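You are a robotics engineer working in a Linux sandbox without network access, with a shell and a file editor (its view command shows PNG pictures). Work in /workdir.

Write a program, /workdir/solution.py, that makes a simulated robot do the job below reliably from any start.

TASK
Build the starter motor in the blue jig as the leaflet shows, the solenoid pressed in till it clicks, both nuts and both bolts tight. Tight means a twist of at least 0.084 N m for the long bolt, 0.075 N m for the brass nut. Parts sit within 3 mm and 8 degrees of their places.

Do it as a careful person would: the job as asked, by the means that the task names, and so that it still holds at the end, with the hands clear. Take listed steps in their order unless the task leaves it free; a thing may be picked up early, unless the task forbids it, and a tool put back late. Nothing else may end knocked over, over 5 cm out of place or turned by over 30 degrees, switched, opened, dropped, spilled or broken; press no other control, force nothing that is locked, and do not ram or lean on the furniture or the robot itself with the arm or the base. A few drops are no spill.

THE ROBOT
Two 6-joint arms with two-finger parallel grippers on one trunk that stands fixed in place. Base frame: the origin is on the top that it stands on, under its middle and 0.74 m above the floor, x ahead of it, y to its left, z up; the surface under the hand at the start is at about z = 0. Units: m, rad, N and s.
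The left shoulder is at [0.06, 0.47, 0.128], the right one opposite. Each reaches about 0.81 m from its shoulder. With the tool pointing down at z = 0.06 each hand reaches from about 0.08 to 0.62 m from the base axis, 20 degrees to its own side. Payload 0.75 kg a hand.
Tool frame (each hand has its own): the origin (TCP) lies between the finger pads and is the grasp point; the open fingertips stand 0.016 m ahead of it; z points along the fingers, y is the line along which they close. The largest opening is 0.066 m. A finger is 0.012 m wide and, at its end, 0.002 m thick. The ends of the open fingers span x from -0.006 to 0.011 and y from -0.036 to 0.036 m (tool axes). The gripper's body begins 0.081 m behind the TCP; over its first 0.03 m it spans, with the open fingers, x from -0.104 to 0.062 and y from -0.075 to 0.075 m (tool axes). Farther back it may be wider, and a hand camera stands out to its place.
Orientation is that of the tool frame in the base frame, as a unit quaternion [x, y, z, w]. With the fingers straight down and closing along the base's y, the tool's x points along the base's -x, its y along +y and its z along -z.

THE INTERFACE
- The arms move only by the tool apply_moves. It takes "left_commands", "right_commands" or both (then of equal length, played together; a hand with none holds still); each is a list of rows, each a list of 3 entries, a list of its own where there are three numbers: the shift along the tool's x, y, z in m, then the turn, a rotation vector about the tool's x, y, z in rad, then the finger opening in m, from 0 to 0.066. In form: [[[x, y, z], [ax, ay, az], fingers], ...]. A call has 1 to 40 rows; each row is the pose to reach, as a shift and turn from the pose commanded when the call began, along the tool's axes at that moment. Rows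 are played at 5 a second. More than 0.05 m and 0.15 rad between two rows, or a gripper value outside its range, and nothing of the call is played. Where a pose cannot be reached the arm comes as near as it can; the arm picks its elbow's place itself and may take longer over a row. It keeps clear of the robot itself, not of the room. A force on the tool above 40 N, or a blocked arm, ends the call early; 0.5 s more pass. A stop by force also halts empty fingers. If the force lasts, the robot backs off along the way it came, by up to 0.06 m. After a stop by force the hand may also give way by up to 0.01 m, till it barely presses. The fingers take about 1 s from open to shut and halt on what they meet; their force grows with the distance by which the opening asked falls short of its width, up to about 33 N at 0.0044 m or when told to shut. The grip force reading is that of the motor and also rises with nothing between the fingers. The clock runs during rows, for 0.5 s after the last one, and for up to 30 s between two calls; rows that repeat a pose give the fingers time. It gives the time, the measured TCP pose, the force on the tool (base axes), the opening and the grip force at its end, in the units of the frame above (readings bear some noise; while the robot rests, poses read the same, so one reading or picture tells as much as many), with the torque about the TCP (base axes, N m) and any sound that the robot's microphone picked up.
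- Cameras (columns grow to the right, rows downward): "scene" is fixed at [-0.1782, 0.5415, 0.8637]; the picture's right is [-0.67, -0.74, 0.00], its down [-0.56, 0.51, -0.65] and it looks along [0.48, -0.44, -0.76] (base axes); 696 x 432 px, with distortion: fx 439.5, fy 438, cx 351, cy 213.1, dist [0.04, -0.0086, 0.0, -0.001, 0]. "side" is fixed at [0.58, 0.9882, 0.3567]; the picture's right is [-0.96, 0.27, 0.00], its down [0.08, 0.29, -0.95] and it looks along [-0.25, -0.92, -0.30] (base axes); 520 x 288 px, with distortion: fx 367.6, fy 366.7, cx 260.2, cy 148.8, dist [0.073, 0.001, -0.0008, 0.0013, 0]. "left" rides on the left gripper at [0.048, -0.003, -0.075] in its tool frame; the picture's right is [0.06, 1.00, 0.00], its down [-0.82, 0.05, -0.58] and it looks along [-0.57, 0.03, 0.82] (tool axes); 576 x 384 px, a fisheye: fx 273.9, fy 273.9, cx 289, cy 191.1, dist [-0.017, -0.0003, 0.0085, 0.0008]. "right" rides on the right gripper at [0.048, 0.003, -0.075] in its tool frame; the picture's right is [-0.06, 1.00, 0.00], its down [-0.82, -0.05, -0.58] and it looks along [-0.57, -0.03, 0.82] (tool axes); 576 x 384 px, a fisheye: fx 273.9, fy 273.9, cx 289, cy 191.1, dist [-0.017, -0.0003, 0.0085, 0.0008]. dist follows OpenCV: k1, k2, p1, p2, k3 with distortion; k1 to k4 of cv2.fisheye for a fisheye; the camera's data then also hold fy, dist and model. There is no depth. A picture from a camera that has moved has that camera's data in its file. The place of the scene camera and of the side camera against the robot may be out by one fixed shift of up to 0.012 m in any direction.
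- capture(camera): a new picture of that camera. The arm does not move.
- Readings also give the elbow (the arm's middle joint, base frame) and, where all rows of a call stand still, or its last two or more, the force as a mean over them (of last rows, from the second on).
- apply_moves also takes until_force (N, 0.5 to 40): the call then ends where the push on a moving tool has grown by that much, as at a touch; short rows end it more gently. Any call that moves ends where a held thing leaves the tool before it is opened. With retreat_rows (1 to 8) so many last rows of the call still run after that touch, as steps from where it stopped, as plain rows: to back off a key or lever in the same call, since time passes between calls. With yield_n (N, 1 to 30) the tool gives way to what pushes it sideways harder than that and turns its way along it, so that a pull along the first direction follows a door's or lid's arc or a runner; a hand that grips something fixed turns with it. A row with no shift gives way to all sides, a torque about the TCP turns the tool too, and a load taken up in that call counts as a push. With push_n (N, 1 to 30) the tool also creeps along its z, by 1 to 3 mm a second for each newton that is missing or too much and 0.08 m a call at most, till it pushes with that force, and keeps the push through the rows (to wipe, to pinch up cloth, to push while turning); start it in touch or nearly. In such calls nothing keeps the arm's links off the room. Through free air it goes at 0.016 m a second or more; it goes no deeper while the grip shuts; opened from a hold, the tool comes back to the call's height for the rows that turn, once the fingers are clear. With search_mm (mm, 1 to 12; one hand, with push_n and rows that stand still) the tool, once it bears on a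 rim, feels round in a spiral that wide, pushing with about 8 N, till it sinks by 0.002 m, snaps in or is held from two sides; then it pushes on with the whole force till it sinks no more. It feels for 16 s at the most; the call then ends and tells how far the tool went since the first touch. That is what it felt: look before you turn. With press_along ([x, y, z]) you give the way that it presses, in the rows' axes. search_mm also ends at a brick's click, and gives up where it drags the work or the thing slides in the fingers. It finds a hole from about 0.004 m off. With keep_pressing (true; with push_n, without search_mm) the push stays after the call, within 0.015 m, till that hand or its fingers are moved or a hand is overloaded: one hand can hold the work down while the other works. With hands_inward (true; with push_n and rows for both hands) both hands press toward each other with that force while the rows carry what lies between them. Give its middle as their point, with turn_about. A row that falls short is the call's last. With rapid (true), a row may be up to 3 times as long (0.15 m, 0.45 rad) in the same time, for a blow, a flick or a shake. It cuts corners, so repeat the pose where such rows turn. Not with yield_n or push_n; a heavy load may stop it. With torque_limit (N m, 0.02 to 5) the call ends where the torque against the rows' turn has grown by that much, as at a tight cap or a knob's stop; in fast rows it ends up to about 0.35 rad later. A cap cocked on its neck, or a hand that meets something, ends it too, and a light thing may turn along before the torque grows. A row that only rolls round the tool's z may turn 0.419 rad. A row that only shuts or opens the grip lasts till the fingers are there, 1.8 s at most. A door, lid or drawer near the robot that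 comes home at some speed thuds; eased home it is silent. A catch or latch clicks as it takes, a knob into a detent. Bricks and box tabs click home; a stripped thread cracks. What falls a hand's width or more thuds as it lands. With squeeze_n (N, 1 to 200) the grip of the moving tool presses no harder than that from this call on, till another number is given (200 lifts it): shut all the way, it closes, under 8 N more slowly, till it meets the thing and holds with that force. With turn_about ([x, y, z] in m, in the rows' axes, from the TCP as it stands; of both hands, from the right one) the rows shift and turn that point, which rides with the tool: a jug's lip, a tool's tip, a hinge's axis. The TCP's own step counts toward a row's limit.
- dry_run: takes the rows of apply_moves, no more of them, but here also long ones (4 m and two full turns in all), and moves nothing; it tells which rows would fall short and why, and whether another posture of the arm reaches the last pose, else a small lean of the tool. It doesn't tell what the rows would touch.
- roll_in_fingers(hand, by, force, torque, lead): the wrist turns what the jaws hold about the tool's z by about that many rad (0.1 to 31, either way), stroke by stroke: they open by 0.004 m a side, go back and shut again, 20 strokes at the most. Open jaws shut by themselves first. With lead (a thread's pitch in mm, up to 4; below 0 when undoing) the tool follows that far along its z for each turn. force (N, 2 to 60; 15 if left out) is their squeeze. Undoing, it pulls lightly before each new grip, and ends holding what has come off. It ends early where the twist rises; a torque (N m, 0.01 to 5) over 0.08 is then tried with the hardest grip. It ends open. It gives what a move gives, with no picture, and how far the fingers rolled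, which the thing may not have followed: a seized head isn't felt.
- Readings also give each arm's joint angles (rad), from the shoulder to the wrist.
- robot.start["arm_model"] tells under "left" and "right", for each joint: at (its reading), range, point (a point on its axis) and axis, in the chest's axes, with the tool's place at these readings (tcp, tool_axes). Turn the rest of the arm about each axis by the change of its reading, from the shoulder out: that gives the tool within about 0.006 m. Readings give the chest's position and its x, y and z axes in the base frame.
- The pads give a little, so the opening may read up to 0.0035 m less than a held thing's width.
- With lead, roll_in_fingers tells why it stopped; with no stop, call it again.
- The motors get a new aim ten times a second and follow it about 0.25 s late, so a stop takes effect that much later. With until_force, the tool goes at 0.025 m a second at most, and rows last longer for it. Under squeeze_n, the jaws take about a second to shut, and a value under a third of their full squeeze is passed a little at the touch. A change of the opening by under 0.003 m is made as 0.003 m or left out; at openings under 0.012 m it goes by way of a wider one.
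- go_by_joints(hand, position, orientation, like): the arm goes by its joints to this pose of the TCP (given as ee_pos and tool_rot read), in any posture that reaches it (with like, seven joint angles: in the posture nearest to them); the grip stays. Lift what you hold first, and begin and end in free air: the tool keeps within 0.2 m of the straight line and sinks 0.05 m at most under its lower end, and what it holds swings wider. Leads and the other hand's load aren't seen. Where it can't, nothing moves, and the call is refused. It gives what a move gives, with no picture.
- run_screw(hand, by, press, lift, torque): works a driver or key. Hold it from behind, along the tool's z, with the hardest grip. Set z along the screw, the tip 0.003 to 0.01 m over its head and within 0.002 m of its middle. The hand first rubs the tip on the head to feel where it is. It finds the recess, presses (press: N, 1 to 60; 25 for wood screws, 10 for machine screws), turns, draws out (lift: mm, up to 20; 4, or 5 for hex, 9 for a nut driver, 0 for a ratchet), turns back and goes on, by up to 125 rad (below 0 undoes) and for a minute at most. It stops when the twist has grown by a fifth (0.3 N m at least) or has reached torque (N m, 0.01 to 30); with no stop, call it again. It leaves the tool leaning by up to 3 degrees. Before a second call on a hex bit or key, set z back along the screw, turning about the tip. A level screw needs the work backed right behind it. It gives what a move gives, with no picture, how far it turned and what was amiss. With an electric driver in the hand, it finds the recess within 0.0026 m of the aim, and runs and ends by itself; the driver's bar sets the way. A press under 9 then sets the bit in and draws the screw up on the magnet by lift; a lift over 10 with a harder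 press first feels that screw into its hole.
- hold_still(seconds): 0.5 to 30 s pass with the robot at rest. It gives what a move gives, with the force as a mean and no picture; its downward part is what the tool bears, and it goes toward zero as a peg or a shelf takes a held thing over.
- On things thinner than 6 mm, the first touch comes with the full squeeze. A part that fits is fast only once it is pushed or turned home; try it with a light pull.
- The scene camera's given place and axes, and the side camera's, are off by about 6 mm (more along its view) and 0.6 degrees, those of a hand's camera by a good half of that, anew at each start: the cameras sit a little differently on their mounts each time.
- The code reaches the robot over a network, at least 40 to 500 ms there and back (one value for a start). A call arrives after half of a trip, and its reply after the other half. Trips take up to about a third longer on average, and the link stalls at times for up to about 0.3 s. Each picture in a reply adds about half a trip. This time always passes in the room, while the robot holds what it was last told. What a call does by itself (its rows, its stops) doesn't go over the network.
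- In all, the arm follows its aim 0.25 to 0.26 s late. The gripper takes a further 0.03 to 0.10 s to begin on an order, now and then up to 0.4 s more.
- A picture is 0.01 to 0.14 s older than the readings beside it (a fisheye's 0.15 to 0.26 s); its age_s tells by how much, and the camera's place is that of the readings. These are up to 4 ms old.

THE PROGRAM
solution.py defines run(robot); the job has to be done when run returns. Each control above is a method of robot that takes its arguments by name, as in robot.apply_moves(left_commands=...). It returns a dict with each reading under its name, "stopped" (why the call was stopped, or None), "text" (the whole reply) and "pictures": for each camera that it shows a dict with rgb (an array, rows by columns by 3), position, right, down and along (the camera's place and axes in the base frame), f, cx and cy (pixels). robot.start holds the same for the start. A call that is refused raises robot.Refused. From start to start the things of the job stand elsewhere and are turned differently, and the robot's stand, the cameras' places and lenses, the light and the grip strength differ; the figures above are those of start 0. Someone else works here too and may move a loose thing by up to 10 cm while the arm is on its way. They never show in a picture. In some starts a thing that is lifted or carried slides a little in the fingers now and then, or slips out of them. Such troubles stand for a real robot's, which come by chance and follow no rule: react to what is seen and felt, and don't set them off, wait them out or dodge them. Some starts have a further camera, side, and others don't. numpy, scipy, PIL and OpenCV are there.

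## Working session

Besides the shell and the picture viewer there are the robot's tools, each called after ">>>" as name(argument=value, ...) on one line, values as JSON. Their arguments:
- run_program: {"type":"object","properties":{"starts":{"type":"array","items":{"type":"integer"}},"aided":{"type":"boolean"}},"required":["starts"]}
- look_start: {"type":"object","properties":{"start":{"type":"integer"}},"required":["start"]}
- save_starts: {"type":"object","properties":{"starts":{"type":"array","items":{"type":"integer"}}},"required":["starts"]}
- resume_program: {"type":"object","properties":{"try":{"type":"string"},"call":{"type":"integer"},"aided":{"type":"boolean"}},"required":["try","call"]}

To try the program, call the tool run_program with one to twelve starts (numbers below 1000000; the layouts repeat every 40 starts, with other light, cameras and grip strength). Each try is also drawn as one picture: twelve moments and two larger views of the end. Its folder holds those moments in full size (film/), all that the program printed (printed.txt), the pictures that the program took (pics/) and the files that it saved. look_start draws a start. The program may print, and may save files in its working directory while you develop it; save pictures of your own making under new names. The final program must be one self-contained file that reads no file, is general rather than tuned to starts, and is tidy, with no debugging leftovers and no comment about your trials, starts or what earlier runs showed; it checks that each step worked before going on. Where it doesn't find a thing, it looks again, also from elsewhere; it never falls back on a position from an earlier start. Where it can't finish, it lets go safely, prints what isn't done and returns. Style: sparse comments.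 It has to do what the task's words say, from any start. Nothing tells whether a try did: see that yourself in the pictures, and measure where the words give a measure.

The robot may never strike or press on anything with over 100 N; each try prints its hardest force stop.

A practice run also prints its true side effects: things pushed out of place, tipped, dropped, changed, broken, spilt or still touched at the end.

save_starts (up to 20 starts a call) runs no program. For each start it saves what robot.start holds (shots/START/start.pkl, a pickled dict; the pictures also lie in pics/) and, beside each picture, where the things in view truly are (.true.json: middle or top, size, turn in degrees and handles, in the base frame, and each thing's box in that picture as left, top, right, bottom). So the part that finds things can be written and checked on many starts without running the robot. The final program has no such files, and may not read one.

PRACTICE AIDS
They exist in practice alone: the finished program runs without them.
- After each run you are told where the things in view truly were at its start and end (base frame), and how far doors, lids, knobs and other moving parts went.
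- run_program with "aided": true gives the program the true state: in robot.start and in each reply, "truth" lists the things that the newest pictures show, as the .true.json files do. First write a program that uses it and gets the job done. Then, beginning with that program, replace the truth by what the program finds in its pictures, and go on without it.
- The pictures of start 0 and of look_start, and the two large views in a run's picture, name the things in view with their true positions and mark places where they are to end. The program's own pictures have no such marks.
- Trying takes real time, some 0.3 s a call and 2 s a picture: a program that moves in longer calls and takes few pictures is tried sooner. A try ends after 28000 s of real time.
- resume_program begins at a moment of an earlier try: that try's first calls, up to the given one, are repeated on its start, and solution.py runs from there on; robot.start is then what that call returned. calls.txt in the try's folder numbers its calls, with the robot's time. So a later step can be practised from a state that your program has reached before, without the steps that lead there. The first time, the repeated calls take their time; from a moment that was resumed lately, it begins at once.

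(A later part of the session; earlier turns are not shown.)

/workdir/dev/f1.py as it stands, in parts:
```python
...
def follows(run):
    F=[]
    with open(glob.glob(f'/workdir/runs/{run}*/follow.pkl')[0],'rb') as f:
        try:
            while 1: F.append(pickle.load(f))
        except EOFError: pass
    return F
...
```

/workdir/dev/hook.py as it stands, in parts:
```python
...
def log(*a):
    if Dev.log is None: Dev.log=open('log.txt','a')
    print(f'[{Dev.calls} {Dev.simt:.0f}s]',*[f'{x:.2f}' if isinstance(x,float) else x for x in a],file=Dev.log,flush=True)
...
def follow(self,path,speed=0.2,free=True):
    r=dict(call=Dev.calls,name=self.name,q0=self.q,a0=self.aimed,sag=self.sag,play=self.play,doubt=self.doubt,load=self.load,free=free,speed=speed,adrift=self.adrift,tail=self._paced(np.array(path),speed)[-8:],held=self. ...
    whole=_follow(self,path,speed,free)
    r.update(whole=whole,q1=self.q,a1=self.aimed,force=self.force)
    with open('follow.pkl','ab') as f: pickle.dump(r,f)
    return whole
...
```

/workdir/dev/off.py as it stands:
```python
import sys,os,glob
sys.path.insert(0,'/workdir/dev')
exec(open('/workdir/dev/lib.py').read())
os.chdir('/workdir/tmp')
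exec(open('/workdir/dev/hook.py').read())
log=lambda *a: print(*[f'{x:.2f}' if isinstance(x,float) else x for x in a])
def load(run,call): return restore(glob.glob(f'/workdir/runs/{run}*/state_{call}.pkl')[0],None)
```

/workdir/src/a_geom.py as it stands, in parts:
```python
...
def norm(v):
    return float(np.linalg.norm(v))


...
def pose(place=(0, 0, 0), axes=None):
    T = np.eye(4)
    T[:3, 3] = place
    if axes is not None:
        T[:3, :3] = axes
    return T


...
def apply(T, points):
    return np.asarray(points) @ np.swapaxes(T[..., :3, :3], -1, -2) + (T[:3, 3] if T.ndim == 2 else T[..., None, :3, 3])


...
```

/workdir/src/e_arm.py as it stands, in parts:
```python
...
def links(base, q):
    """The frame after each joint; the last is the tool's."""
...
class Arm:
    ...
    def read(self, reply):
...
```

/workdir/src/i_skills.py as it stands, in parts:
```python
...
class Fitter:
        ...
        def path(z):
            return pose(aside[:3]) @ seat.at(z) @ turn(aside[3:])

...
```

```bash
cd /workdir; cat src/k_survey.py src/k_find.py
```

```text
# ---------------------------------------------------------------- finding the parts

WAYS_OF_LOOKING = (-EZ, unit((-0.3, 0.6, -1)))


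def view_of(room, arm, target, distances=(0.3, 0.34), rises=(55, 65, 77, 89), way=-EZ):
    """Brings the hand's camera to the target, looking along this way if it can; gives a list of one view or none."""
    q, frames = viewpoints(arm, target, distances, rises, 0.15)
    cost = 0.5 * np.abs((q - arm.q) * [1, 1, 1, 1, 1, 0.5]).max(1) - np.minimum(slack(q) / 0.2, 1)
    q = q[np.argsort(cost + 8 * np.linalg.norm(frames[:, :3, 3] - target, axis=1) - 3 * frames[:, :3, 2] @ way)]
    if len(q):
        room.make_way(arm, q[:1])
    if arm.opening < OPEN:
        room.rise(arm)
        arm.set_fingers(OPEN)
    if not room.visit(arm, q):
        return []
    arm.forget()
    return [View(arm)]


def look_round(room, arm, way=-EZ):
    """Views of the arm's half of the bench."""
    targets = [(0.1, 0.2), (0.18, 0.08), (0.3, 0.12), (0.43, 0.07), (0.46, 0.2), (0.58, 0.27), (0.58, 0.44), (0.45, 0.54),
               (0.42, 0.37), (0.3, 0.54), (0.28, 0.4), (0.27, 0.26), (0.14, 0.31)]
    views = [view for x, y in targets for view in view_of(room, arm, np.array([x, y * arm.side, 0]), way=way)]
    room.park(arm)
    return views


def nearest_view(room, target, **wishes):
    """A view from the hand on the target's side or, failing that, from the other one."""
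    for arm in sorted(room.arms, key=lambda arm: -arm.side * target[1]):
        if not arm.held and (views := view_of(room, arm, target, **wishes)):
            return views
    return []


def find_leaflet(room, jig):
    """Fits the leaflet, which stands behind the jig and before the wall."""
    behind = jig.T @ rz(np.pi / 2)
    room.wall = np.r_[behind[:3, 0], behind[:3, 0] @ behind[:3, 3] + 0.405]
    picture = Picture(room.robot.capture(camera='scene')['pictures']['scene'])
    leaflet = Guess(behind @ shift(0.22, -0.02), (0.012, 0.04, 0.002), (0.003, 0.003, 0.03))
    sights = [Sight(picture, [picture.given], shape_of('leaflet'), [leaflet])]
    hunt(sights, leaflet, 10000)
    fit(sights, [leaflet])
    log('leaflet', tw(inv(behind) @ leaflet.T), sights[0].match())
    return Thing('leaflet', leaflet.T)


def wake(room):
    """Calibrates both arms at the jig; gives the views taken for that."""
    views = []
    for arm in room.arms:
        arm.find_aim()
        calibrate_mount(arm, room)
    for arm in room.arms:
        room.park(arm)
    jig = find_jig(room)
    room.things += [jig, find_leaflet(room, jig)]
    for arm in room.arms:
        calibrate_arm(room, arm, jig, views)
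        room.park(arm)
    return views


def survey(room, names):
    """Finds these things, looking over the bench again from another side while any is missing."""
    views = wake(room)
    room.things += [Thing(name, shift(0.5), lost=True) for name in names]
    for way in WAYS_OF_LOOKING:
        for arm in room.arms:
            views += look_round(room, arm, way * (1, arm.side, 1))
        recognise(room, views)
        room.learn(views)
        if not any(t.lost for t in room.things):
            break
    for thing in room.things:
        if thing.name in TURNED and not thing.lost:
            find_turn(room, views, thing)
    room.floor = 0.0


def search(room, thing, way, shunned):
    """Looks for a lost thing round its last place, then farther off, then all over the bench, but not at shunned spots."""
    views, last = [], np.clip(thing.middle, (0.12, -0.55, 0), (0.6, 0.55, 0))
    for arm in room.arms:
        room.rise(arm)
    for radius, count in ((0.07, 3), (0.16, 6), (None, 0)):
        for angle in range(count):
            views += nearest_view(room, last + (*polar(radius, 360 * angle / count), 0), way=way)
        for arm in room.arms * (not count):
            views += look_round(room, arm, way * (1, arm.side, 1))
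        with contextlib.suppress(Trouble):
            recognise(room, views, shunned)
        if not thing.lost:
            return


def examine(room, thing):
    """Looks at a part from close by, from two sides, unless it plainly stands as it was found."""
    plain = lean_of(thing.T) < 0.1 and not PARTS[thing.name].keyed and thing.name not in TURNED
    if thing.examined or plain:
        return
    views, notched = [], thing.name == 'cover' and lean_of(thing.T) < 0.3 and thing.T[2, 3] < 0.015
    axis = heading(thing.T[:3, 0] if notched else thing.T[:3, 2] if lean_of(thing.T) > 0.5 else -thing.middle)
    for angle in (NOTCH, NOTCH + 180) if notched else (-50, 50):
        way = -unit((*polar(1, axis / DEG + angle), 1 if notched else 1.3))
        views += nearest_view(room, thing.middle, distances=(0.19, 0.23), rises=(45, 55, 70), way=way)
    if views:
        before = thing.T
        adjust(room, views)
        if thing.name in TURNED:
            find_turn(room, views, thing)
        if notched:
            log('notch', openness(views, thing.T), openness(views, thing.T @ rz(np.pi)))
            thing.T = max((thing.T, thing.T @ rz(np.pi)), key=lambda T: openness(views, T))
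        seen = agreement(settle(room, views, thing, 0.001, 0.03))
        log('examine', thing.name, len(views), tw(inv(before) @ thing.T), seen, lean_of(thing.T) / DEG)
        if seen < 0.3:
            thing.T, thing.lost = before, True
            raise Trouble(f"the {thing.name} isn't where it was")
    thing.examined = True


# ---------------------------------------------------------------- telling parts from the bench

TONES = np.array([[0.3, 0.5, 0.2], [1, 0, -1], [-0.5, 1, -0.5]], 'f4')
# Swatches of each stuff: log brightness, red over blue and greenness, all against the bench's.
SWATCHES = {
    DARK: [(-0.5, -0.29, 0), (-0.9, -0.3, 0), (-1.6, -0.25, 0), (-0.65, 0.01, 0), (-1.3, 0.03, 0.01)],
    STEEL: [(0.5, -0.35, 0.01), (0.1, -0.35, 0.01), (-0.5, -0.3, 0.02), (-0.4, 0, -0.01)],
    BRASS: [(0.2, 0.2, 0.14), (0, 0.45, 0.24), (-0.3, 0.73, 0.32)],
    COPPER: [(0.1, 0.35, -0.01), (-0.3, 0.4, -0.02), (-0.7, 0.6, -0.03)],
    CREAM: [(0.35, -0.21, 0.06), (0.05, -0.15, 0.07)],
    BLUE: [(-0.1, -0.7, -0.04), (-0.3, -1.1, -0.03), (-0.8, -1, 0)],
    WOOD: [(0.3, 0.16, 0.06), (0.2, 0.1, 0.08), (-0.45, 0.36, 0.07)],
    GOLD: [(0.6, -0.21, 0.05), (0.3, -0.08, 0.11), (-0.1, -0.04, 0.11), (-0.5, 0.22, 0.1)],
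    OLIVE: [(-0.1, 0.35, 0.16), (-0.5, 0.35, 0.15), (-0.8, 0.46, 0.17)],
    WHITE: [(0.5, -0.38, 0), (0.25, -0.42, -0.01)]}
SHADES = np.array([0.08, 0.04, 0.0125], 'f4')
CELL = 0.005


def bell(x, spread):
    return np.exp(-0.5 * ((x / np.float32(spread)) ** 2).sum(-1)) / np.float32(np.prod(spread))


@functools.cache
def likelihoods():
    """For every step of colour, its log likelihood on the bare bench and on each stuff."""
    tones = ((np.indices((64, 64, 64)).reshape(3, -1).T - 40) * SHADES + (0, 0.32, 0.1)).astype('f4')
    bench = sum(bell(tones - (-0.15 * n, 0.02 * n, 0), np.multiply((0.07, 0.03, 0.01), 1 + 0.2 * n)) * 0.2 ** n for n in range(5))
    stuffs = [np.mean([bell(tones - swatch, (0.24, 0.07, 0.02) + np.abs(swatch) * (0.05, 0.2, 0.2)) for swatch in swatches], 0)
              for swatches in SWATCHES.values()]
    return np.log(np.array([bench, *stuffs], 'f4').T + 12)


class Patchwork:
    """A view at half size: its colours, where its rays meet the bench, and the bench's own colour there."""

    def __init__(self, room, view):
        picture, self.view = view.picture, view
        self.tones = cv2.transform(np.log(cv2.resize(picture.rgb, None, fx=0.5, fy=0.5, interpolation=cv2.INTER_AREA) + np.float32(6)), TONES)
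        pixels = np.moveaxis(np.mgrid[0.5:picture.size[1]:2, 0.5:picture.size[0]:2][::-1], 0, -1)
        camera, other = Sight.product(view.camera), room.other(view.arm)
        self.eye, self.rays = camera[:3, 3], (picture.rays(pixels) @ camera[:3, :3].T).astype('f4')
        reach = self.eye[2] / np.maximum(-self.rays[..., 2], 0.2)
        self.ground = self.eye + reach[..., None] * self.rays
        self.open = picture.shows(pixels) & (self.rays[..., 2] < -0.2)
        for *centre, radius in np.r_[room.posts * (1, 1, 1, 1.09), room.balls(other, other.q), room.balls(view.arm, view.q)[:len(UPPER_ARM) + 3]]:
            along = self.rays @ (centre - self.eye)
            depth = np.sqrt(np.maximum(along ** 2 - norm(centre - self.eye) ** 2 + radius ** 2, 0))
            self.open &= (depth == 0) | (along < 0) | (along - depth > reach)
        self.open &= ~self.under(room.named('leaflet')[0])
        inner = self.open & (np.abs(self.ground - room.named('jig')[0].middle) < (0.35, 0.55, 1)).all(-1)
        self.usual = np.median(self.tones[inner if inner.any() else self.open], 0)
        self.bench = np.broadcast_to(self.usual, self.tones.shape)
        for spread in ((0.5, 0.12, 0.04), (0.25, 0.08, 0.03), (0.15, 0.06, 0.02), (0.12, 0.05, 0.02)):
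            weight = (self.open * bell(self.tones - self.bench, spread) * np.prod(spread))[..., None]
            sums = np.concatenate([weight * (self.tones - self.usual), weight], -1).astype('f4')
            sums = cv2.resize(cv2.GaussianBlur(cv2.resize(sums, None, fx=0.25, fy=0.25, interpolation=cv2.INTER_AREA), (0, 0), 3.5), None, fx=4, fy=4)
            self.bench = self.usual + sums[..., :3] / (sums[..., 3:] + 0.003)

    def under(self, thing):
        """The pixels that a known thing covers, with a rim."""
        ray, covered = thing.middle - self.eye, np.zeros(self.open.shape, np.uint8)
        k = self.open & (self.rays @ unit(ray) > np.sqrt(max(0, 1 - (thing.shape.radius / norm(ray)) ** 2)))
        back = inv(thing.T)
        covered[k] = thing.shape.hides(apply(back, self.ground[k]), apply(back, self.eye))
        return cv2.dilate(covered, np.ones((5, 5))) > 0

    def evidence(self, things):
        """For each pixel, its weight and the weighted evidence for each stuff, beyond what the known things explain."""
        steps = np.clip((self.tones - self.bench - (0, 0.32, 0.1)) / SHADES + 40.5, 0, 63).astype(int)
        odds = likelihoods()[steps @ (4096, 64, 1)]
        known, covered = odds[..., 0].copy(), np.zeros(self.open.shape, bool)
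        for thing in things:
            k = self.under(thing)
            known[k], covered[k] = np.maximum(known[k], odds[k][:, np.unique(thing.shape.skin_stuff)].max(1)), True
        odds = np.clip(odds - known[..., None], np.where(covered, 0, -3)[..., None].astype('f4'), 3)
        odds[..., 0] = 1
        return odds * (self.open * np.where(covered, 0.4, 1).astype('f4'))[..., None]


class Template:
    """A shape at rest, as points that show from above, each with its stuff."""

    def __init__(self, name, rest, yaws, doubt):
        self.name, self.rest, self.doubt = name, rest, doubt
        self.turns = spin(2, np.arange(yaws) * 2 * np.pi / yaws)
        shape, weights = shape_of(name), 0
        for way in unit([EZ, *(np.r_[polar(0.6, a), 1] for a in range(0, 360, 60))]) @ rest[:3, :3]:
            seen = ~shape.hides(shape.skin + 1.5 * shape.cell * shape.skin_normals, shape.centre + 0.3 * way)
            weights = weights + seen * np.maximum(shape.skin_normals @ way, 0)
        k = np.searchsorted(np.cumsum(weights), (np.arange(100) + 0.5) / 100 * weights.sum())
        self.points, self.stuffs = apply(rest, shape.skin[k] - 0.001 * shape.skin_normals[k]), shape.skin_stuff[k]
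        self.size = len(thinned(apply(rest, shape.skin) * (1, 1, 0), 0.004)) ** 0.5


@functools.cache
def templates(name):
    """The ways in which a thing may lie."""
    shape = shape_of(name)
    turns = {'nose': 36, 'brushes': 16, 'cover': 16, 'rack': 48, 'pad': 24, 'stand': 24}.get(name, 1)
    found = [Template(name, shape.resting(EZ), turns, 0)] * (name != 'bolt')
    if name in PARTS:
        for up in (EX, -EZ, -EX, EY, -EY)[:1 if name == 'bolt' else 5 if PARTS[name].keyed else 2]:
            rest = shape.resting(up)
            if all(rest[2, :3] @ other.rest[2, :3] < 0.9 for other in found):
                found.append(Template(name, rest, *((turns, 0.5) if lean_of(rest) > 2.9 else (24, 0.3 if shape.rough else 0.15))))
    return found


class Volume:
    """The evidence for each stuff in every cell of the space over the bench."""

    def __init__(self, room, views):
        self.origin, size = np.array([-0.08, -0.75, 0]), (170, 300)
        self.things = [t for t in room.things if not (t.lost or t.covered or t.name == 'leaflet')]
        self.cells = np.zeros((*size, 28, 11), 'f4')
        for view in views:
            patchwork = Patchwork(room, view)
            evidence, back = patchwork.evidence(self.things), inv(Sight.product(view.camera))
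            middle = np.clip((np.median(patchwork.ground[patchwork.open], 0) - self.origin)[:2] // CELL, 0, size).astype(int)
            part = tuple(slice(max(m - 65, 0), min(m + 65, n)) for m, n in zip(middle, size))
            ground = apply(back, np.moveaxis(np.mgrid[(*part, slice(1))], 0, -1)[:, :, 0] * CELL + self.origin)
            for level in range(self.cells.shape[2]):
                points = (ground + level * CELL * back[:3, 2]).astype('f4')
                pixels = (view.picture.pixels(points) / 2 - 0.25).astype('f4')
                weight = np.minimum(0.09 / (points * points).sum(-1, keepdims=True), 1) ** 1.5
                self.cells[(*part, level)] += weight * cv2.remap(evidence, pixels, None, cv2.INTER_LINEAR)
        for row in self.cells:
            row /= row[..., :1] + 0.3
        best = self.cells[..., 1:].max(-1)
        patches, _ = ndimage.label(ndimage.binary_opening(best[..., 0] < -1.5, iterations=2))
        bare = np.isin(patches, np.flatnonzero(np.bincount(patches.ravel()) > 400)[1:])
        if not bare.any():
            raise Trouble("the bench isn't in view")
        bench = cv2.fillConvexPoly(np.zeros(size, np.uint8), cv2.convexHull(np.argwhere(bare)[:, ::-1]), 1)
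        sites = np.argwhere(ndimage.binary_erosion(bench, iterations=2) & ndimage.binary_dilation(best.max(-1) > 0.3))
        self.sites = np.c_[sites * CELL + self.origin[:2], np.zeros(len(sites))]
        self.sites = self.sites[(np.linalg.norm(self.sites[:, None] - room.posts[:, :3], axis=-1) > room.posts[:, 3]).all(1)]
        for thing in self.things:
            for _ in range(15 * (thing.name in ('jig', 'rack', 'pad'))):
                solid = thing.shape.distance(apply(inv(thing.T), self.sites + 0.002 * EZ), 0.001) < 0
                self.sites[solid, 2] += 0.004

    def mean(self, template, T):
        """The mean evidence for the template's thing at this pose."""
        cells = (apply(T @ inv(template.rest), template.points) - self.origin) / CELL
        return ndimage.map_coordinates(self.cells, [*cells.T, template.stuffs], order=1, mode='nearest').mean()

    def search(self, template):
        """The mean evidence for the template at each site, and the best turn there."""
        strides, flat = np.array(self.cells.strides[:3]) // self.cells.itemsize, self.cells.ravel()
        starts = np.round((self.sites - self.origin) / CELL).astype(int) @ strides
        offsets = np.round(apply(template.turns, template.points) / CELL).astype(int) @ strides + template.stuffs
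        scores = np.array([sum(flat.take(starts + offset, mode='clip') for offset in row) / len(row) for row in offsets])
        return scores.max(0), scores.argmax(0)


def best_views(views, thing, count):
    """The views that show most of a thing."""
    def worth(view):
        points = apply(inv(Sight.product(view.camera)) @ thing.T, thing.shape.skin[:60])
        return view.picture.shows(view.picture.pixels(points)).mean() ** 2 / norm(points.mean(0)) ** 2

    return [view for view in sorted(views, key=worth, reverse=True)[:count] if worth(view) > 0.5]


def settle(room, views, thing, place=0.004, twirl=0.15, lean=0.03):
    """Fits a thing that is roughly placed to the edges in the views; gives its sights."""
    guess = Guess(thing.T, (place, place, 0.0015 + 0.02 * lean), (lean, lean, twirl), thing.shape.middle)
    sights = sights_of(room, best_views(views, thing, 4), [thing], {thing: [guess]})
    nudges = [Guess(s.view.tool.T, 0.001, 0.002) for s in sights]
    for s, nudge in zip(sights, nudges):
        s.camera, s.rough = [nudge, s.view.arm.mount], 0.0
    for _ in range(1 if lean < 0.1 else 3):
        hunt(sights, guess, 1600)
    fit(sights, [guess, *nudges], (2, 1.5, 1, 0.7))
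    thing.T = guess.T
    return sights


def credit(sights):
    """The agreement, less where other things hide most of what should be seen."""
    whole = sum(len(outline(s.picture, s.shape, s.relative())) for s in sights)
    return agreement(sights) * min(1, 2.5 * sum(len(s.k) for s in sights) / (whole + 1))


def touches(room, thing, gap):
    skin = apply(thing.T, thing.shape.skin[:300])
    return any(t.shape.distance(apply(inv(t.T), skin), gap).min() < gap for t in room.things
               if t is not thing and not t.lost and norm(t.middle - thing.middle) < t.shape.radius + thing.shape.radius + gap)


def stand_up(room, thing):
    """Puts a thing that stands free and nearly upright on the bench exactly so."""
    if lean_of(thing.T) < 0.2 and thing.T[2, 3] < 0.0025 and not touches(room, thing, 0.002):
        level = pose(axes=upright(thing.T)[:3, :3])
        thing.T = shift(*(thing.middle - apply(level, thing.shape.middle))[:2]) @ level


def clashes(thing, other):
    """Whether two things would have to reach into each other."""
    if norm(thing.middle - other.middle) > thing.shape.radius + other.shape.radius:
        return False
    small, large = sorted((thing, other), key=lambda t: t.shape.radius)
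    points = apply(small.T, small.shape.skin[:300])
    away = large.shape.distance(apply(inv(large.T), points), 0.02)
    if large.name not in PARTS:
        return (away < (0.015 if large.name == 'leaflet' else -0.003)).mean() > 0.25
    rim = ConvexHull(apply(large.T, large.shape.skin)[:, :2]).equations
    return (away < 0.002).mean() > 0.2 or ((points[:, :2] @ rim[:, :2].T + rim[:, 2]).max(1) < 0).mean() > 0.5


def identify(room, views, missing, shunned):
    """Finds as many of the missing things as the views show, the surest first; gives those found."""
    volume, found = Volume(room, views), []
    kinds = [template for name in sorted({t.name for t in missing}) for template in templates(name)]
    means, turns = (np.array(table) for table in zip(*map(volume.search, kinds)))
    worth = np.array([kind.size * (1 - kind.doubt) for kind in kinds])
    hopes, checked = (means + 0.3) * (means > 0) * worth[:, None], []
    for spot in shunned:
        hopes[:, np.linalg.norm((volume.sites - spot)[:, :2], axis=1) < 0.02] = 0
    for _ in range(400):
        wanted = {t.name: t for t in missing if t not in found}
        hopes[[kind.name not in wanted for kind in kinds]] = 0
        checked = [c for c in checked if c[1].name in wanted and not any(clashes(c[1], t) for t in found[-1:])]
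        score, best = max(checked, key=lambda c: c[0], default=(0, None))
        if score > hopes.max(initial=0):
            thing = wanted[best.name]
            thing.T, thing.lost, thing.examined = best.T, False, False
            found.append(thing)
            log('found', thing.name, score, best.note, thing.middle / MM, lean_of(thing.T) / DEG)
            checked = [c for c in checked if c[1] is not best]
            hopes[:, cKDTree(apply(thing.T, thing.shape.skin)[:, :2]).query(volume.sites[:, :2])[0] < 0.004 * (thing.name in PARTS)] = 0
            continue
        if not hopes.any():
            break
        k, site = np.unravel_index(hopes.argmax(), hopes.shape)
        kind, place = kinds[k], volume.sites[site]
        thing = Thing(kind.name, pose(place) @ kind.turns[turns[k, site]] @ kind.rest)
        hopes[k, np.linalg.norm(volume.sites - place, axis=1) < 0.5 * thing.shape.radius + 0.008] = 0
        if not any(clashes(thing, t) for t in room.things if not t.lost):
            edges, mean = credit(settle(room, views, thing)), volume.mean(kind, thing.T)
            if kind.name in PARTS and edges < 0.5 < mean and touches(room, thing, 0.006):
                leaning = Thing(kind.name, thing.T)
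                if (better := credit(settle(room, views, leaning, 0.005, 0.2, 0.2))) > edges + 0.08:
                    thing, edges, mean = leaning, better, volume.mean(kind, leaning.T)
            thing.note = np.array([edges * 10, mean])
            Dev.tried.append((thing.name, thing.T, edges, mean, kind.size))
            if edges > 0.36 and mean > 0.1:
                checked.append((mean * worth[k] * min(1, (edges - 0.25) / 0.45), thing))
    return found


def adjust(room, views):
    """Fits the loose things and the views' hands together."""
    things = [t for t in room.things if not (t.lost or t.seated) and t.name not in ('jig', 'leaflet')]
    guesses = {t: [Guess(t.T, (0.004, 0.004, 0.0005), (0.02, 0.02, 0.05), t.shape.middle)] for t in things}
    built = [t for t in room.things if t.name == 'jig' or t.seated and not t.covered]
    sights = sights_of(room, views, [*built, *things], guesses)
    fit(sights, [*(chain[0] for chain in guesses.values()), *(view.tool for view in views)], (2.5, 2, 1.5, 1, 0.7))
    for thing in things:
        thing.T = guesses[thing][0].T
        stand_up(room, thing)


def find_bolts(room, views, missing):
    """Looks for the missing bolts in the holes of their stand."""
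    for stand, x in itertools.product(room.named('stand'), (-0.022, 0.022)):
        bolt, lost = Thing('bolt', stand.T @ shift(x, 0, 0.004)), [t for t in missing if t.name == 'bolt' and t.lost]
        taken = any(norm(t.middle - bolt.middle) < 0.02 for t in room.named('bolt') if not t.lost)
        if lost and not stand.lost and not taken and (edges := agreement(settle(room, views, bolt, 0.002, 0.4))) > 0.36:
            lost[0].T, lost[0].lost = bolt.T, False
            log('bolt', edges, tw(inv(stand.T) @ bolt.T))


TURNED, NOTCH = ('carrier', 'solenoid', 'cover'), 13
TIERS = (['rack', 'pad', 'stand', 'nose'],
         ['barrel', 'solenoid', 'cover', 'brushes', 'ring', 'bearing', 'armature', 'pinion', 'carrier'],
         ['plunger', 'planet', 'nut', 'bolt'])


def recognise(room, views, shunned=()):
    """Looks for all that is lost in these views, the large things first."""
    for tier in TIERS:
        find_bolts(room, views, [t for t in room.things if t.name in tier])
        missing = [t for t in room.things if t.lost and t.name in tier]
        if missing and identify(room, views, missing, shunned):
            adjust(room, views)


def openness(views, T):
    """By how much the views show the notch of a cover at T brighter, against the bench, than a wall would be."""
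    out, total = np.array([(*polar(1, NOTCH + a), 0) for a in range(-30, 31, 5)]), 0
    points = MM * np.array([out * r + z * EZ for r, z in ((35.4, 4), (35.4, 8), (42, 0), (46, 0))])
    for view in views:
        M = inv(Sight.product(view.camera)) @ T
        pixels = view.picture.pixels(apply(M, points))
        tone = np.log(cv2.remap(view.picture.rgb, pixels.astype('f4'), None, cv2.INTER_LINEAR).mean(-1) + 6)
        facing = np.maximum((unit(inv(M)[:3, 3] - points[0]) * out).sum(-1) - 0.12, 0) * view.picture.shows(pixels).all(0)
        total += facing @ np.tanh(2 * (tone[:2].mean(0) - tone[2:].mean(0) + 0.72))
    return total


def find_turn(room, views, thing):
    """Tries a thing that looks much the same all round at every turn about its own axis."""
    start, trials = thing.T, []
    for angle in np.arange(8 if thing.name == 'carrier' else 24) * 15 * DEG:
        thing.T = start @ rz(angle)
        trials.append((support(settle(room, views, thing, 0.001, 0.12, 0.02 if lean_of(start) < 0.5 else 0.09)), thing.T))
    thing.T = max(trials, key=lambda trial: trial[0])[1]
    log('turn', thing.name, (np.array([t[0] for t in trials]) * 1000).astype(int))
```

```bash
cd /workdir; cat dev/hook.py | head -150; cat dev/f1.py; grep -h "body" runs/0[56]*/printed.txt | cut -c1-260 | head -30
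```

```text
# ---- dev hooks
import pickle, time, os, sys, io, traceback
np.set_printoptions(precision=1, suppress=True, linewidth=170)
import collections
NAMES=collections.defaultdict(str,{'nose casting':'nose','pinion clutch':'pinion','ring gear':'ring','planet carrier':'carrier','planet gear':'planet','bearing plate':'bearing','armature':'armature','magnet barrel':'barrel','solenoid plunger':'plunger','brush plate':'brushes','brush cover':'cover','new solenoid':'solenoid','long bolt':'bolt','brass nut':'nut','square block':'pad','bolt block':'stand'})
class Dev: calls=0; t0=time.time(); simt=0; truth=[]; n=0; wait=0; log=None; pics=True; met=set(); all={}
def log(*a):
    if Dev.log is None: Dev.log=open('log.txt','a')
    print(f'[{Dev.calls} {Dev.simt:.0f}s]',*[f'{x:.2f}' if isinstance(x,float) else x for x in a],file=Dev.log,flush=True)
def tw(T): x=untwist(T); return np.r_[x[:3]/MM,x[3:]/DEG]
class Proxy:
    def __init__(s,r): s._r=r; s.start=r.start; s.Refused=r.Refused; Dev.truth=r.start.get('truth',[])
    def __getattr__(s,n):
        f=getattr(s._r,n)
        def g(**k):
            if Dev.simt>globals().get('MAXTIME',1e9)+150 and not getattr(Dev,'halted',0): Dev.halted=1; raise Halt()
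            t=time.time(); r=f(**k); Dev.wait+=time.time()-t; Dev.calls+=1; Dev.simt=r.get('time',Dev.simt)
            if r.get('truth'):
                Dev.truth=r['truth']
                for t in Dev.truth:
                    Dev.all[t['name'],tuple(t['centre'])]=t
                    if t['name'] not in Dev.met: Dev.met.add(t['name']); open('met.txt','a').write(str(t)+'\n')
            odd=[l for l in r['text'].split('\n') if ('short' in l or not l.startswith(('left_','right_','time','chest','left ','right '))) and l.strip() and 'stops so far' not in l and not l.startswith('stopped')]
            if r['stopped'] or (odd and n!='capture'): log('  reply',n,r['stopped'],' | '.join(odd)[:400])
            return r
        return g
class Pk(pickle.Pickler):
    def persistent_id(s,o):
        if isinstance(o,Proxy): return 'robot'
        if isinstance(o,Shape): return next(n[5:] for n in list(globals()) if n.startswith('make_') and n[5:] in Dev.shapes and shape_of(n[5:]) is o)
        if isinstance(o,type) and o.__name__ in globals() and globals()[o.__name__] is o and o.__module__==Arm.__module__: return 'class:'+o.__name__
Dev.shapes={n[5:] for n in list(globals()) if n.startswith('make_') and n!='make_way'}
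def checkpoint(obj,tag):
    with open(f'state_{Dev.calls}.pkl','wb') as f: Pk(f).dump((obj,Dev.calls))
    log('CHECKPOINT',tag,Dev.calls,f'real {time.time()-Dev.t0:.0f} wait {Dev.wait:.0f} cpu {time.process_time():.0f}')
def restore(path,robot):
    u=pickle.Unpickler(open(path,'rb')); 
    class U(pickle.Unpickler):
        def persistent_load(s,k): return robot if k=='robot' else globals()[k[6:]] if k.startswith('class:') else shape_of(k)
    obj,Dev.calls=U(open(path,'rb')).load()
    if isinstance(obj,tuple): return obj
    for a in obj.room.arms: a.__dict__.setdefault('pressing',False); a.__dict__.setdefault('ease',9.2)
    obj.__dict__.setdefault('clicked',None); obj.room.posts[obj.room.posts[:,3]==0.19,3]=0.175
    if not hasattr(obj.room,'sounds'):
        obj.room.sounds=[] if any(a=='click' for a,_ in obj.todo) else ['snap']
        for a in obj.room.arms: a.sounds=obj.room.sounds
        obj.catch=next((x for a,x in obj.todo if a=='click'),obj.clicked)
    for t in obj.room.things: t.__dict__.setdefault('tries',0)
    for _,x in obj.todo: x.__dict__.setdefault('screwing',None); x.__dict__.setdefault('catches',0); y=next(y for y in seats() if y.name==x.name); x.gates,x.slop,x.ways=y.gates,y.slop,y.ways
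    return obj
def overlay(sights,tag):
    pics={}
    for s in sights: pics.setdefault(id(s.picture),[]).append(s)
    Dev.n+=1; out=[]
    for ss in pics.values():
        pic=ss[0].picture; im=cv2.resize((255*(pic.rgb/255.)**0.75).astype(np.uint8),None,fx=2,fy=2,interpolation=cv2.INTER_CUBIC)
        for s in ss:
            if len(s.k)<1: continue
            uv=((pic.pixels(apply(s.relative(),s.shape.points[s.k]))+0.25)*2).round().astype(int); uv=uv[((uv>=0)&(uv<pic.size*2-1)).all(1)]
            c=(255,0,0) if any(isinstance(l,Guess) for l in s.place) else (0,255,0)
            im[uv[:,1],uv[:,0]]=c; im[uv[:,1],uv[:,0]+1]=c; im[uv[:,1]+1,uv[:,0]]=c
        out.append(im[:768,:1152])
    if out: os.makedirs('ov',exist_ok=True); cv2.imwrite(f'ov/{Dev.calls:04d}_{Dev.n}{tag}.jpg',np.hstack(out)[:,:,::-1],[1,88])
_fit=fit
def fit(sights,guesses,*a,**k):
    _fit(sights,guesses,*a,**k)
    if Dev.pics: overlay(sights,'')
_learn=Room.learn
def learn(self,views):
    _learn(self,views); r=np.array([tw(inv(v.arm.frames(v.q)[-1])@v.tool.T) for v in views]); log('learn',len(views),np.sqrt((r**2).mean(0)),'trunk',tw(twist(self.errors[36:]))[[0,1,5]])
Room.learn=learn
def truepose(t):
    sh=shape_of(NAMES[t['name']]); R=rz(t['yaw']*DEG)
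    if t['name']=='brush plate': R=R@turn(-t['tilt']*DEG*np.cross(EZ,unit((*EYE,0))))
    return pose(t['centre'])@R@pose(-sh.middle)

_route=Room.route
def route(self,arm,goal,level,*a):
    t=time.process_time(); p=_route(self,arm,goal,level,*a)
    if arm.held: T=arm.frames(p)[-1]@arm.grip; log('route',level,len(p),'tilt',float(np.arccos(np.clip(T[:,2,2],-1,1)).max()/DEG),arm.q,goal,time.process_time()-t)
    return p
Room.route=route

WEIGH=True
def weigh(arm,T):
    if not WEIGH or PARTS[arm.held.name].weight<1: return
    fs=[]
    for z in (0.03,0.0,0.03,0.0): arm.go(shift(z=z)@T,0.06); fs.append(arm.force[2])
    log('weigh',arm.held.name,np.array(fs),np.mean(fs))

def dev_screw(s): return [(t['centre'][2],t['yaw']) for t in Dev.truth if NAMES[t['name']]==s.name and norm(t['centre']-s.middle)<0.016]

def dev_true(room,thing,T):
    n=[t for t in Dev.truth if t['name']=='nose casting']; mine=room.named('nose')
    if n and mine and mine[0].seated: Dev.off=mine[0].middle-n[0]['centre']
    m=apply(T,thing.shape.middle)-getattr(Dev,'off',0)
    return [('est-true',(m-t['centre'])/MM,t['tilt'],round(lean_of(T)/DEG,1)) for t in Dev.truth if NAMES[t['name']]==thing.name and norm(t['centre']-m)<0.02]
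Dev.tried=[]

_follow=Arm.follow
def follow(self,path,speed=0.2,free=True):
    r=dict(call=Dev.calls,name=self.name,q0=self.q,a0=self.aimed,sag=self.sag,play=self.play,doubt=self.doubt,load=self.load,free=free,speed=speed,adrift=self.adrift,tail=self._paced(np.array(path),speed)[-8:],held=self.held and self.held.name)
    whole=_follow(self,path,speed,free)
    r.update(whole=whole,q1=self.q,a1=self.aimed,force=self.force)
    with open('follow.pkl','ab') as f: pickle.dump(r,f)
    return whole
Arm.follow=follow
exec(open('/workdir/dev/off.py').read())
np.set_printoptions(precision=3, suppress=True, linewidth=170)
def follows(run):
    F=[]
    with open(glob.glob(f'/workdir/runs/{run}*/follow.pkl')[0],'rb') as f:
        try:
            while 1: F.append(pickle.load(f))
        except EOFError: pass
    return F
if __name__=='__main__':
    job=load('057_start173',483); room=job.room; L,R=room.arms
    for r in follows('057_start173'):
        if 499<r['call']<516:
            a=L if r['name']=='left' else R; a.forget(); a.q=r['q1']
            print(r['call'],r['name'],r['whole'],r['q0'],r['q1'],a.tool[:3,3],a.tool[:3,2],r['force'])
    for t in room.things: print(t.name,t.middle)
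    print(apply(inv(R.tool),apply(L.tool,[(0,0.036,0.018),(0,-0.036,0.018),(0.05,0,-0.08)])))
    print(R.frames(R.q)[2][:3,3],R.frames(R.q)[3][:3,3],L.frames(L.q)[2][:3,3],L.frames(L.q)[3][:3,3])
```

```bash
cd /workdir; grep -h "body" runs/0[3456]*/log.txt | cut -c1-330 | head -14; grep -c "body" runs/0[3456]*/log.txt | grep -v ':0'; cat dev/off.py
```

```text
[273 445s]   reply apply_moves None left hand out of reach, approached as far as the arm can: row 3 (row 3: the arm would meet the robot's body; short by 0.006 m and 0.0 rad)
[282 472s]   reply apply_moves None left hand out of reach, approached as far as the arm can: row 5 (row 5: the arm would meet the robot's body; short by 0.005 m and 0.0 rad)
[601 851s]   reply apply_moves None right hand out of reach, approached as far as the arm can: row 1 (row 1: the arm would meet the robot's body; short by 0.004 m and 0.0 rad)
[603 852s]   reply apply_moves None right hand out of reach, approached as far as the arm can: row 1 (row 1: the arm would meet the robot's body; short by 0.011 m and 0.017 rad)
[284 465s]   reply apply_moves None left hand out of reach, approached as far as the arm can: row 2 (row 2: the arm would meet the robot's body; short by 0.004 m and 0.0 rad)
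[294 482s]   reply apply_moves None left hand out of reach, approached as far as the arm can: row 4 (row 4: the arm would meet the robot's body; short by 0.007 m and 0.0 rad)
[890 1242s]   reply apply_moves None right hand out of reach, approached as far as the arm can: row 1 (row 1: the arm would meet the robot's body; short by 0.011 m and 0.017 rad)
[570 887s]   reply apply_moves None right hand out of reach, approached as far as the arm can: row 3 (row 3: the arm would meet the robot's body; short by 0.008 m and 0.017 rad)
[177 332s]   reply apply_moves None left hand out of reach, approached as far as the arm can: row 3 (row 3: the arm would meet the robot's body; short by 0.003 m and 0.0 rad)
[194 287s]   reply apply_moves None left hand out of reach, approached as far as the arm can: row 3 (row 3: the arm would meet the robot's body; short by 0.006 m and 0.0 rad)
[196 288s]   reply apply_moves None left hand out of reach, approached as far as the arm can: row 1 (row 1: the arm would meet the robot's body; short by 0.011 m and 0.017 rad)
[203 300s]   reply apply_moves None left hand out of reach, approached as far as the arm can: row 3 (row 3: the arm would meet the robot's body; short by 0.006 m and 0.017 rad)
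[205 301s]   reply apply_moves None left hand out of reach, approached as far as the arm can: row 1 (row 1: the arm would meet the robot's body; short by 0.011 m and 0.017 rad)
[336 473s]   reply apply_moves None left hand out of reach, approached as far as the arm can: row 5 (row 5: the arm would meet the robot's body; short by 0.005 m and 0.0 rad)
runs/053_start103/log.txt:2
runs/056_start148/log.txt:2
runs/057_start179/log.txt:2
runs/057_start181/log.txt:1
runs/062_start185/log.txt:1
runs/062_start190/log.txt:1
runs/062_start191/log.txt:4
runs/062_start193/log.txt:2
import sys,os,glob
sys.path.insert(0,'/workdir/dev')
exec(open('/workdir/dev/lib.py').read())
os.chdir('/workdir/tmp')
exec(open('/workdir/dev/hook.py').read())
log=lambda *a: print(*[f'{x:.2f}' if isinstance(x,float) else x for x in a])
def load(run,call): return restore(glob.glob(f'/workdir/runs/{run}*/state_{call}.pkl')[0],None)
```

```bash
cd /workdir; cat > dev/sc.py <<'E'
exec(open('/workdir/dev/f1.py').read().split("if __name__")[0])
import re as _re
rows=[]
for d in sorted(glob.glob('/workdir/runs/0[56]*')):
    if not os.path.exists(d+'/follow.pkl'): continue
    bad=[int(m.group(1)) for m in _re.finditer(r'^\[(\d+) \d+s\].*robot\'s body',open(d+'/log.txt').read(),_re.M)]
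    F=follows(os.path.basename(d))
    for r,nx in zip(F,F[1:]+[None]):
        hit=any(r['call']<b<=(nx['call'] if nx else 1e9) for b in bad) and not r['whole']
        if hit or r['whole']: rows.append((os.path.basename(d),r['call'],r['name'],hit,r['a1'],r['q1'],r['tail'][-1],r['sag']))
pickle.dump(rows,open('/workdir/tmp/sc.pkl','wb'))
print(len(rows))
for d,c,n,hit,a,q,t,sag in rows:
    if hit:
        fr=links(pose((0,0,0.128)),t); T=fr[-1]
        print(d,c,n,'goal q',t,'tcp',T[:3,3],'z',T[:3,2],'x',T[:3,0],'wrist',fr[3][:3,3], 'dq',q-t)
E
python3 dev/sc.py
```

```text
24156
056_start148 600 right goal q [-0.519  0.019  2.576  0.671  1.267  0.418] tcp [0.167 0.041 0.042] z [-0.126  0.755 -0.644] x [-0.124  0.632  0.765] wrist [ 0.192 -0.11   0.171] dq [-0.04  -0.013 -0.039 -0.038  0.059  0.015]
056_start148 602 right goal q [-0.432  0.063  2.639  0.76   1.157  0.378] tcp [0.162 0.064 0.023] z [-0.126  0.752 -0.646] x [-0.123  0.635  0.763] wrist [ 0.187 -0.086  0.152] dq [-0.127 -0.057 -0.101 -0.127  0.169  0.053]
057_start179 283 left goal q [-0.278  0.015  2.573 -0.519  1.18  -0.376] tcp [ 0.096 -0.123  0.023] z [-0.589 -0.309 -0.746] x [-0.673 -0.322  0.665] wrist [ 0.213 -0.061  0.172] dq [ 0.039 -0.042 -0.029  0.033  0.064 -0.031]
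057_start179 293 left goal q [-0.477 -0.109  2.586 -0.415  1.121  2.672] tcp [ 0.087 -0.127  0.027] z [-0.504 -0.148 -0.851] x [ 0.822  0.217 -0.526] wrist [ 0.188 -0.097  0.197] dq [ 0.016 -0.018 -0.022  0.015  0.04   0.   ]
057_start181 889 right goal q [1.566 0.16  2.055 0.239 0.628 2.382] tcp [-0.026  0.408  0.046] z [-0.138  0.305 -0.942] x [-0.526  0.784  0.331] wrist [0.002 0.347 0.235] dq [-0.     0.062  0.028  0.03  -0.075 -0.038]
062_start185 569 right goal q [-0.845 -0.399  2.563  0.291  1.437  0.549] tcp [ 0.111 -0.039  0.088] z [-0.066  0.503 -0.862] x [-0.052  0.861  0.506] wrist [ 0.124 -0.14   0.26 ] dq [ 0.001 -0.007 -0.054 -0.018  0.062 -0.013]
062_start190 176 left goal q [-0.624 -0.323  2.638 -0.194  0.895 -1.208] tcp [ 0.121 -0.124  0.031] z [-0.136 -0.087 -0.987] x [-0.747 -0.645  0.16 ] wrist [ 0.148 -0.106  0.228] dq [ 0.011 -0.034 -0.018  0.007  0.054  0.002]
062_start191 193 left goal q [-0.275 -0.392  2.572 -0.157  1.116 -0.775] tcp [ 0.144 -0.07   0.061] z [-0.18  -0.095 -0.979] x [-0.818 -0.538  0.202] wrist [ 0.179 -0.051  0.256] dq [ 0.01  -0.023 -0.014  0.002  0.036  0.005]
062_start191 195 left goal q [-0.283 -0.318  2.635 -0.181  0.975 -0.751] tcp [ 0.141 -0.072  0.033] z [-0.176 -0.104 -0.979] x [-0.817 -0.539  0.204] wrist [ 0.176 -0.051  0.228] dq [ 0.016 -0.097 -0.075  0.026  0.174 -0.02 ]
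062_start191 202 left goal q [-0.268 -0.383  2.57  -0.184  1.134  2.348] tcp [ 0.14  -0.073  0.061] z [-0.207 -0.115 -0.972] x [ 0.79   0.566 -0.235] wrist [ 0.181 -0.05   0.255] dq [ 0.007 -0.031 -0.013  0.003  0.034  0.013]
062_start191 204 left goal q [-0.289 -0.317  2.633 -0.201  0.998  2.317] tcp [ 0.136 -0.075  0.034] z [-0.202 -0.115 -0.973] x [ 0.766  0.6   -0.23 ] wrist [ 0.176 -0.052  0.228] dq [ 0.027 -0.098 -0.076  0.02   0.169  0.044]
062_start193 335 left goal q [-1.117 -0.132  2.637  0.583  1.024  0.786] tcp [ 0.148 -0.089  0.024] z [ 0.307  0.443 -0.842] x [0.585 0.611 0.534] wrist [ 0.087 -0.178  0.192] dq [-0.015 -0.014 -0.01  -0.018  0.028  0.005]
062_start193 344 left goal q [-1.108 -0.198  2.686  0.627  0.979 -2.24 ] tcp [ 0.151 -0.085  0.026] z [ 0.349  0.391 -0.851] x [-0.674 -0.527 -0.518] wrist [ 0.081 -0.163  0.196] dq [-0.013 -0.003 -0.009 -0.016  0.018 -0.001]
```

```bash
cd /workdir; cat > dev/sc2.py <<'E'
exec(open('/workdir/dev/f1.py').read().split("if __name__")[0])
rows=pickle.load(open('/workdir/tmp/sc.pkl','rb'))
hit=np.array([r[3] for r in rows]); 
Q=np.array([r[6]+r[7] if r[3] else r[4] for r in rows]); Q1=np.array([r[5] for r in rows])
def feats(Q):
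    fr=links(pose((0,0,0.128)),Q); T=fr[-1]
    out={}
    for name,z in (('tcp',0),('m05',-0.05),('m10',-0.1),('m15',-0.15),('wrist',-0.2)):
        p=apply(T,(0,0,z)); out[name+'_r']=np.hypot(p[:,0],p[:,1]); out[name+'_d']=np.linalg.norm(p-(0,0,0.128),axis=1); out[name+'_z']=p[:,2]
    return out
f=feats(Q); f1=feats(Q1)
keys=['tcp_r','tcp_z','m05_r','m10_r','m10_d','m15_r','m15_d','wrist_r','wrist_d']
print(keys)
for i in np.flatnonzero(hit): print('HIT',rows[i][0],rows[i][1],np.array([f[k][i] for k in keys]),Q[i,1:5],'| stop',np.array([f1[k][i] for k in ('tcp_r','m10_d','wrist_d')]))
ok=np.flatnonzero(~hit); ok=ok[np.argsort(f['m10_d'][ok])][:45]
for i in ok: print('ok ',rows[i][0],rows[i][1],np.array([f[k][i] for k in keys]),Q[i,1:5])
E
python3 dev/sc2.py
```

```text
Traceback (most recent call last):
  File "/workdir/dev/sc2.py", line 11, in <module>
    f=feats(Q); f1=feats(Q1)
  File "/workdir/dev/sc2.py", line 9, in feats
    p=apply(T,(0,0,z)); out[name+'_r']=np.hypot(p[:,0],p[:,1]); out[name+'_d']=np.linalg.norm(p-(0,0,0.128),axis=1); out[name+'_z']=p[:,2]
  File "/workdir/src/a_geom.py", line 75, in apply
    return np.asarray(points) @ np.swapaxes(T[..., :3, :3], -1, -2) + (T[:3, 3] if T.ndim == 2 else T[..., None, :3, 3])
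           ~~~~~~~~~~~~~~~~~~~~~~~~~~~~~~~~~~~~~~~~~~~~~~~~~~~~~~~~~^~~~~~~~~~~~~~~~~~~~~~~~~~~~~~~~~~~~~~~~~~~~~~~~~~~~
numpy._core._exceptions._ArrayMemoryError: Unable to allocate 13.0 GiB for an array with shape (24156, 24156, 3) and data type float64
```

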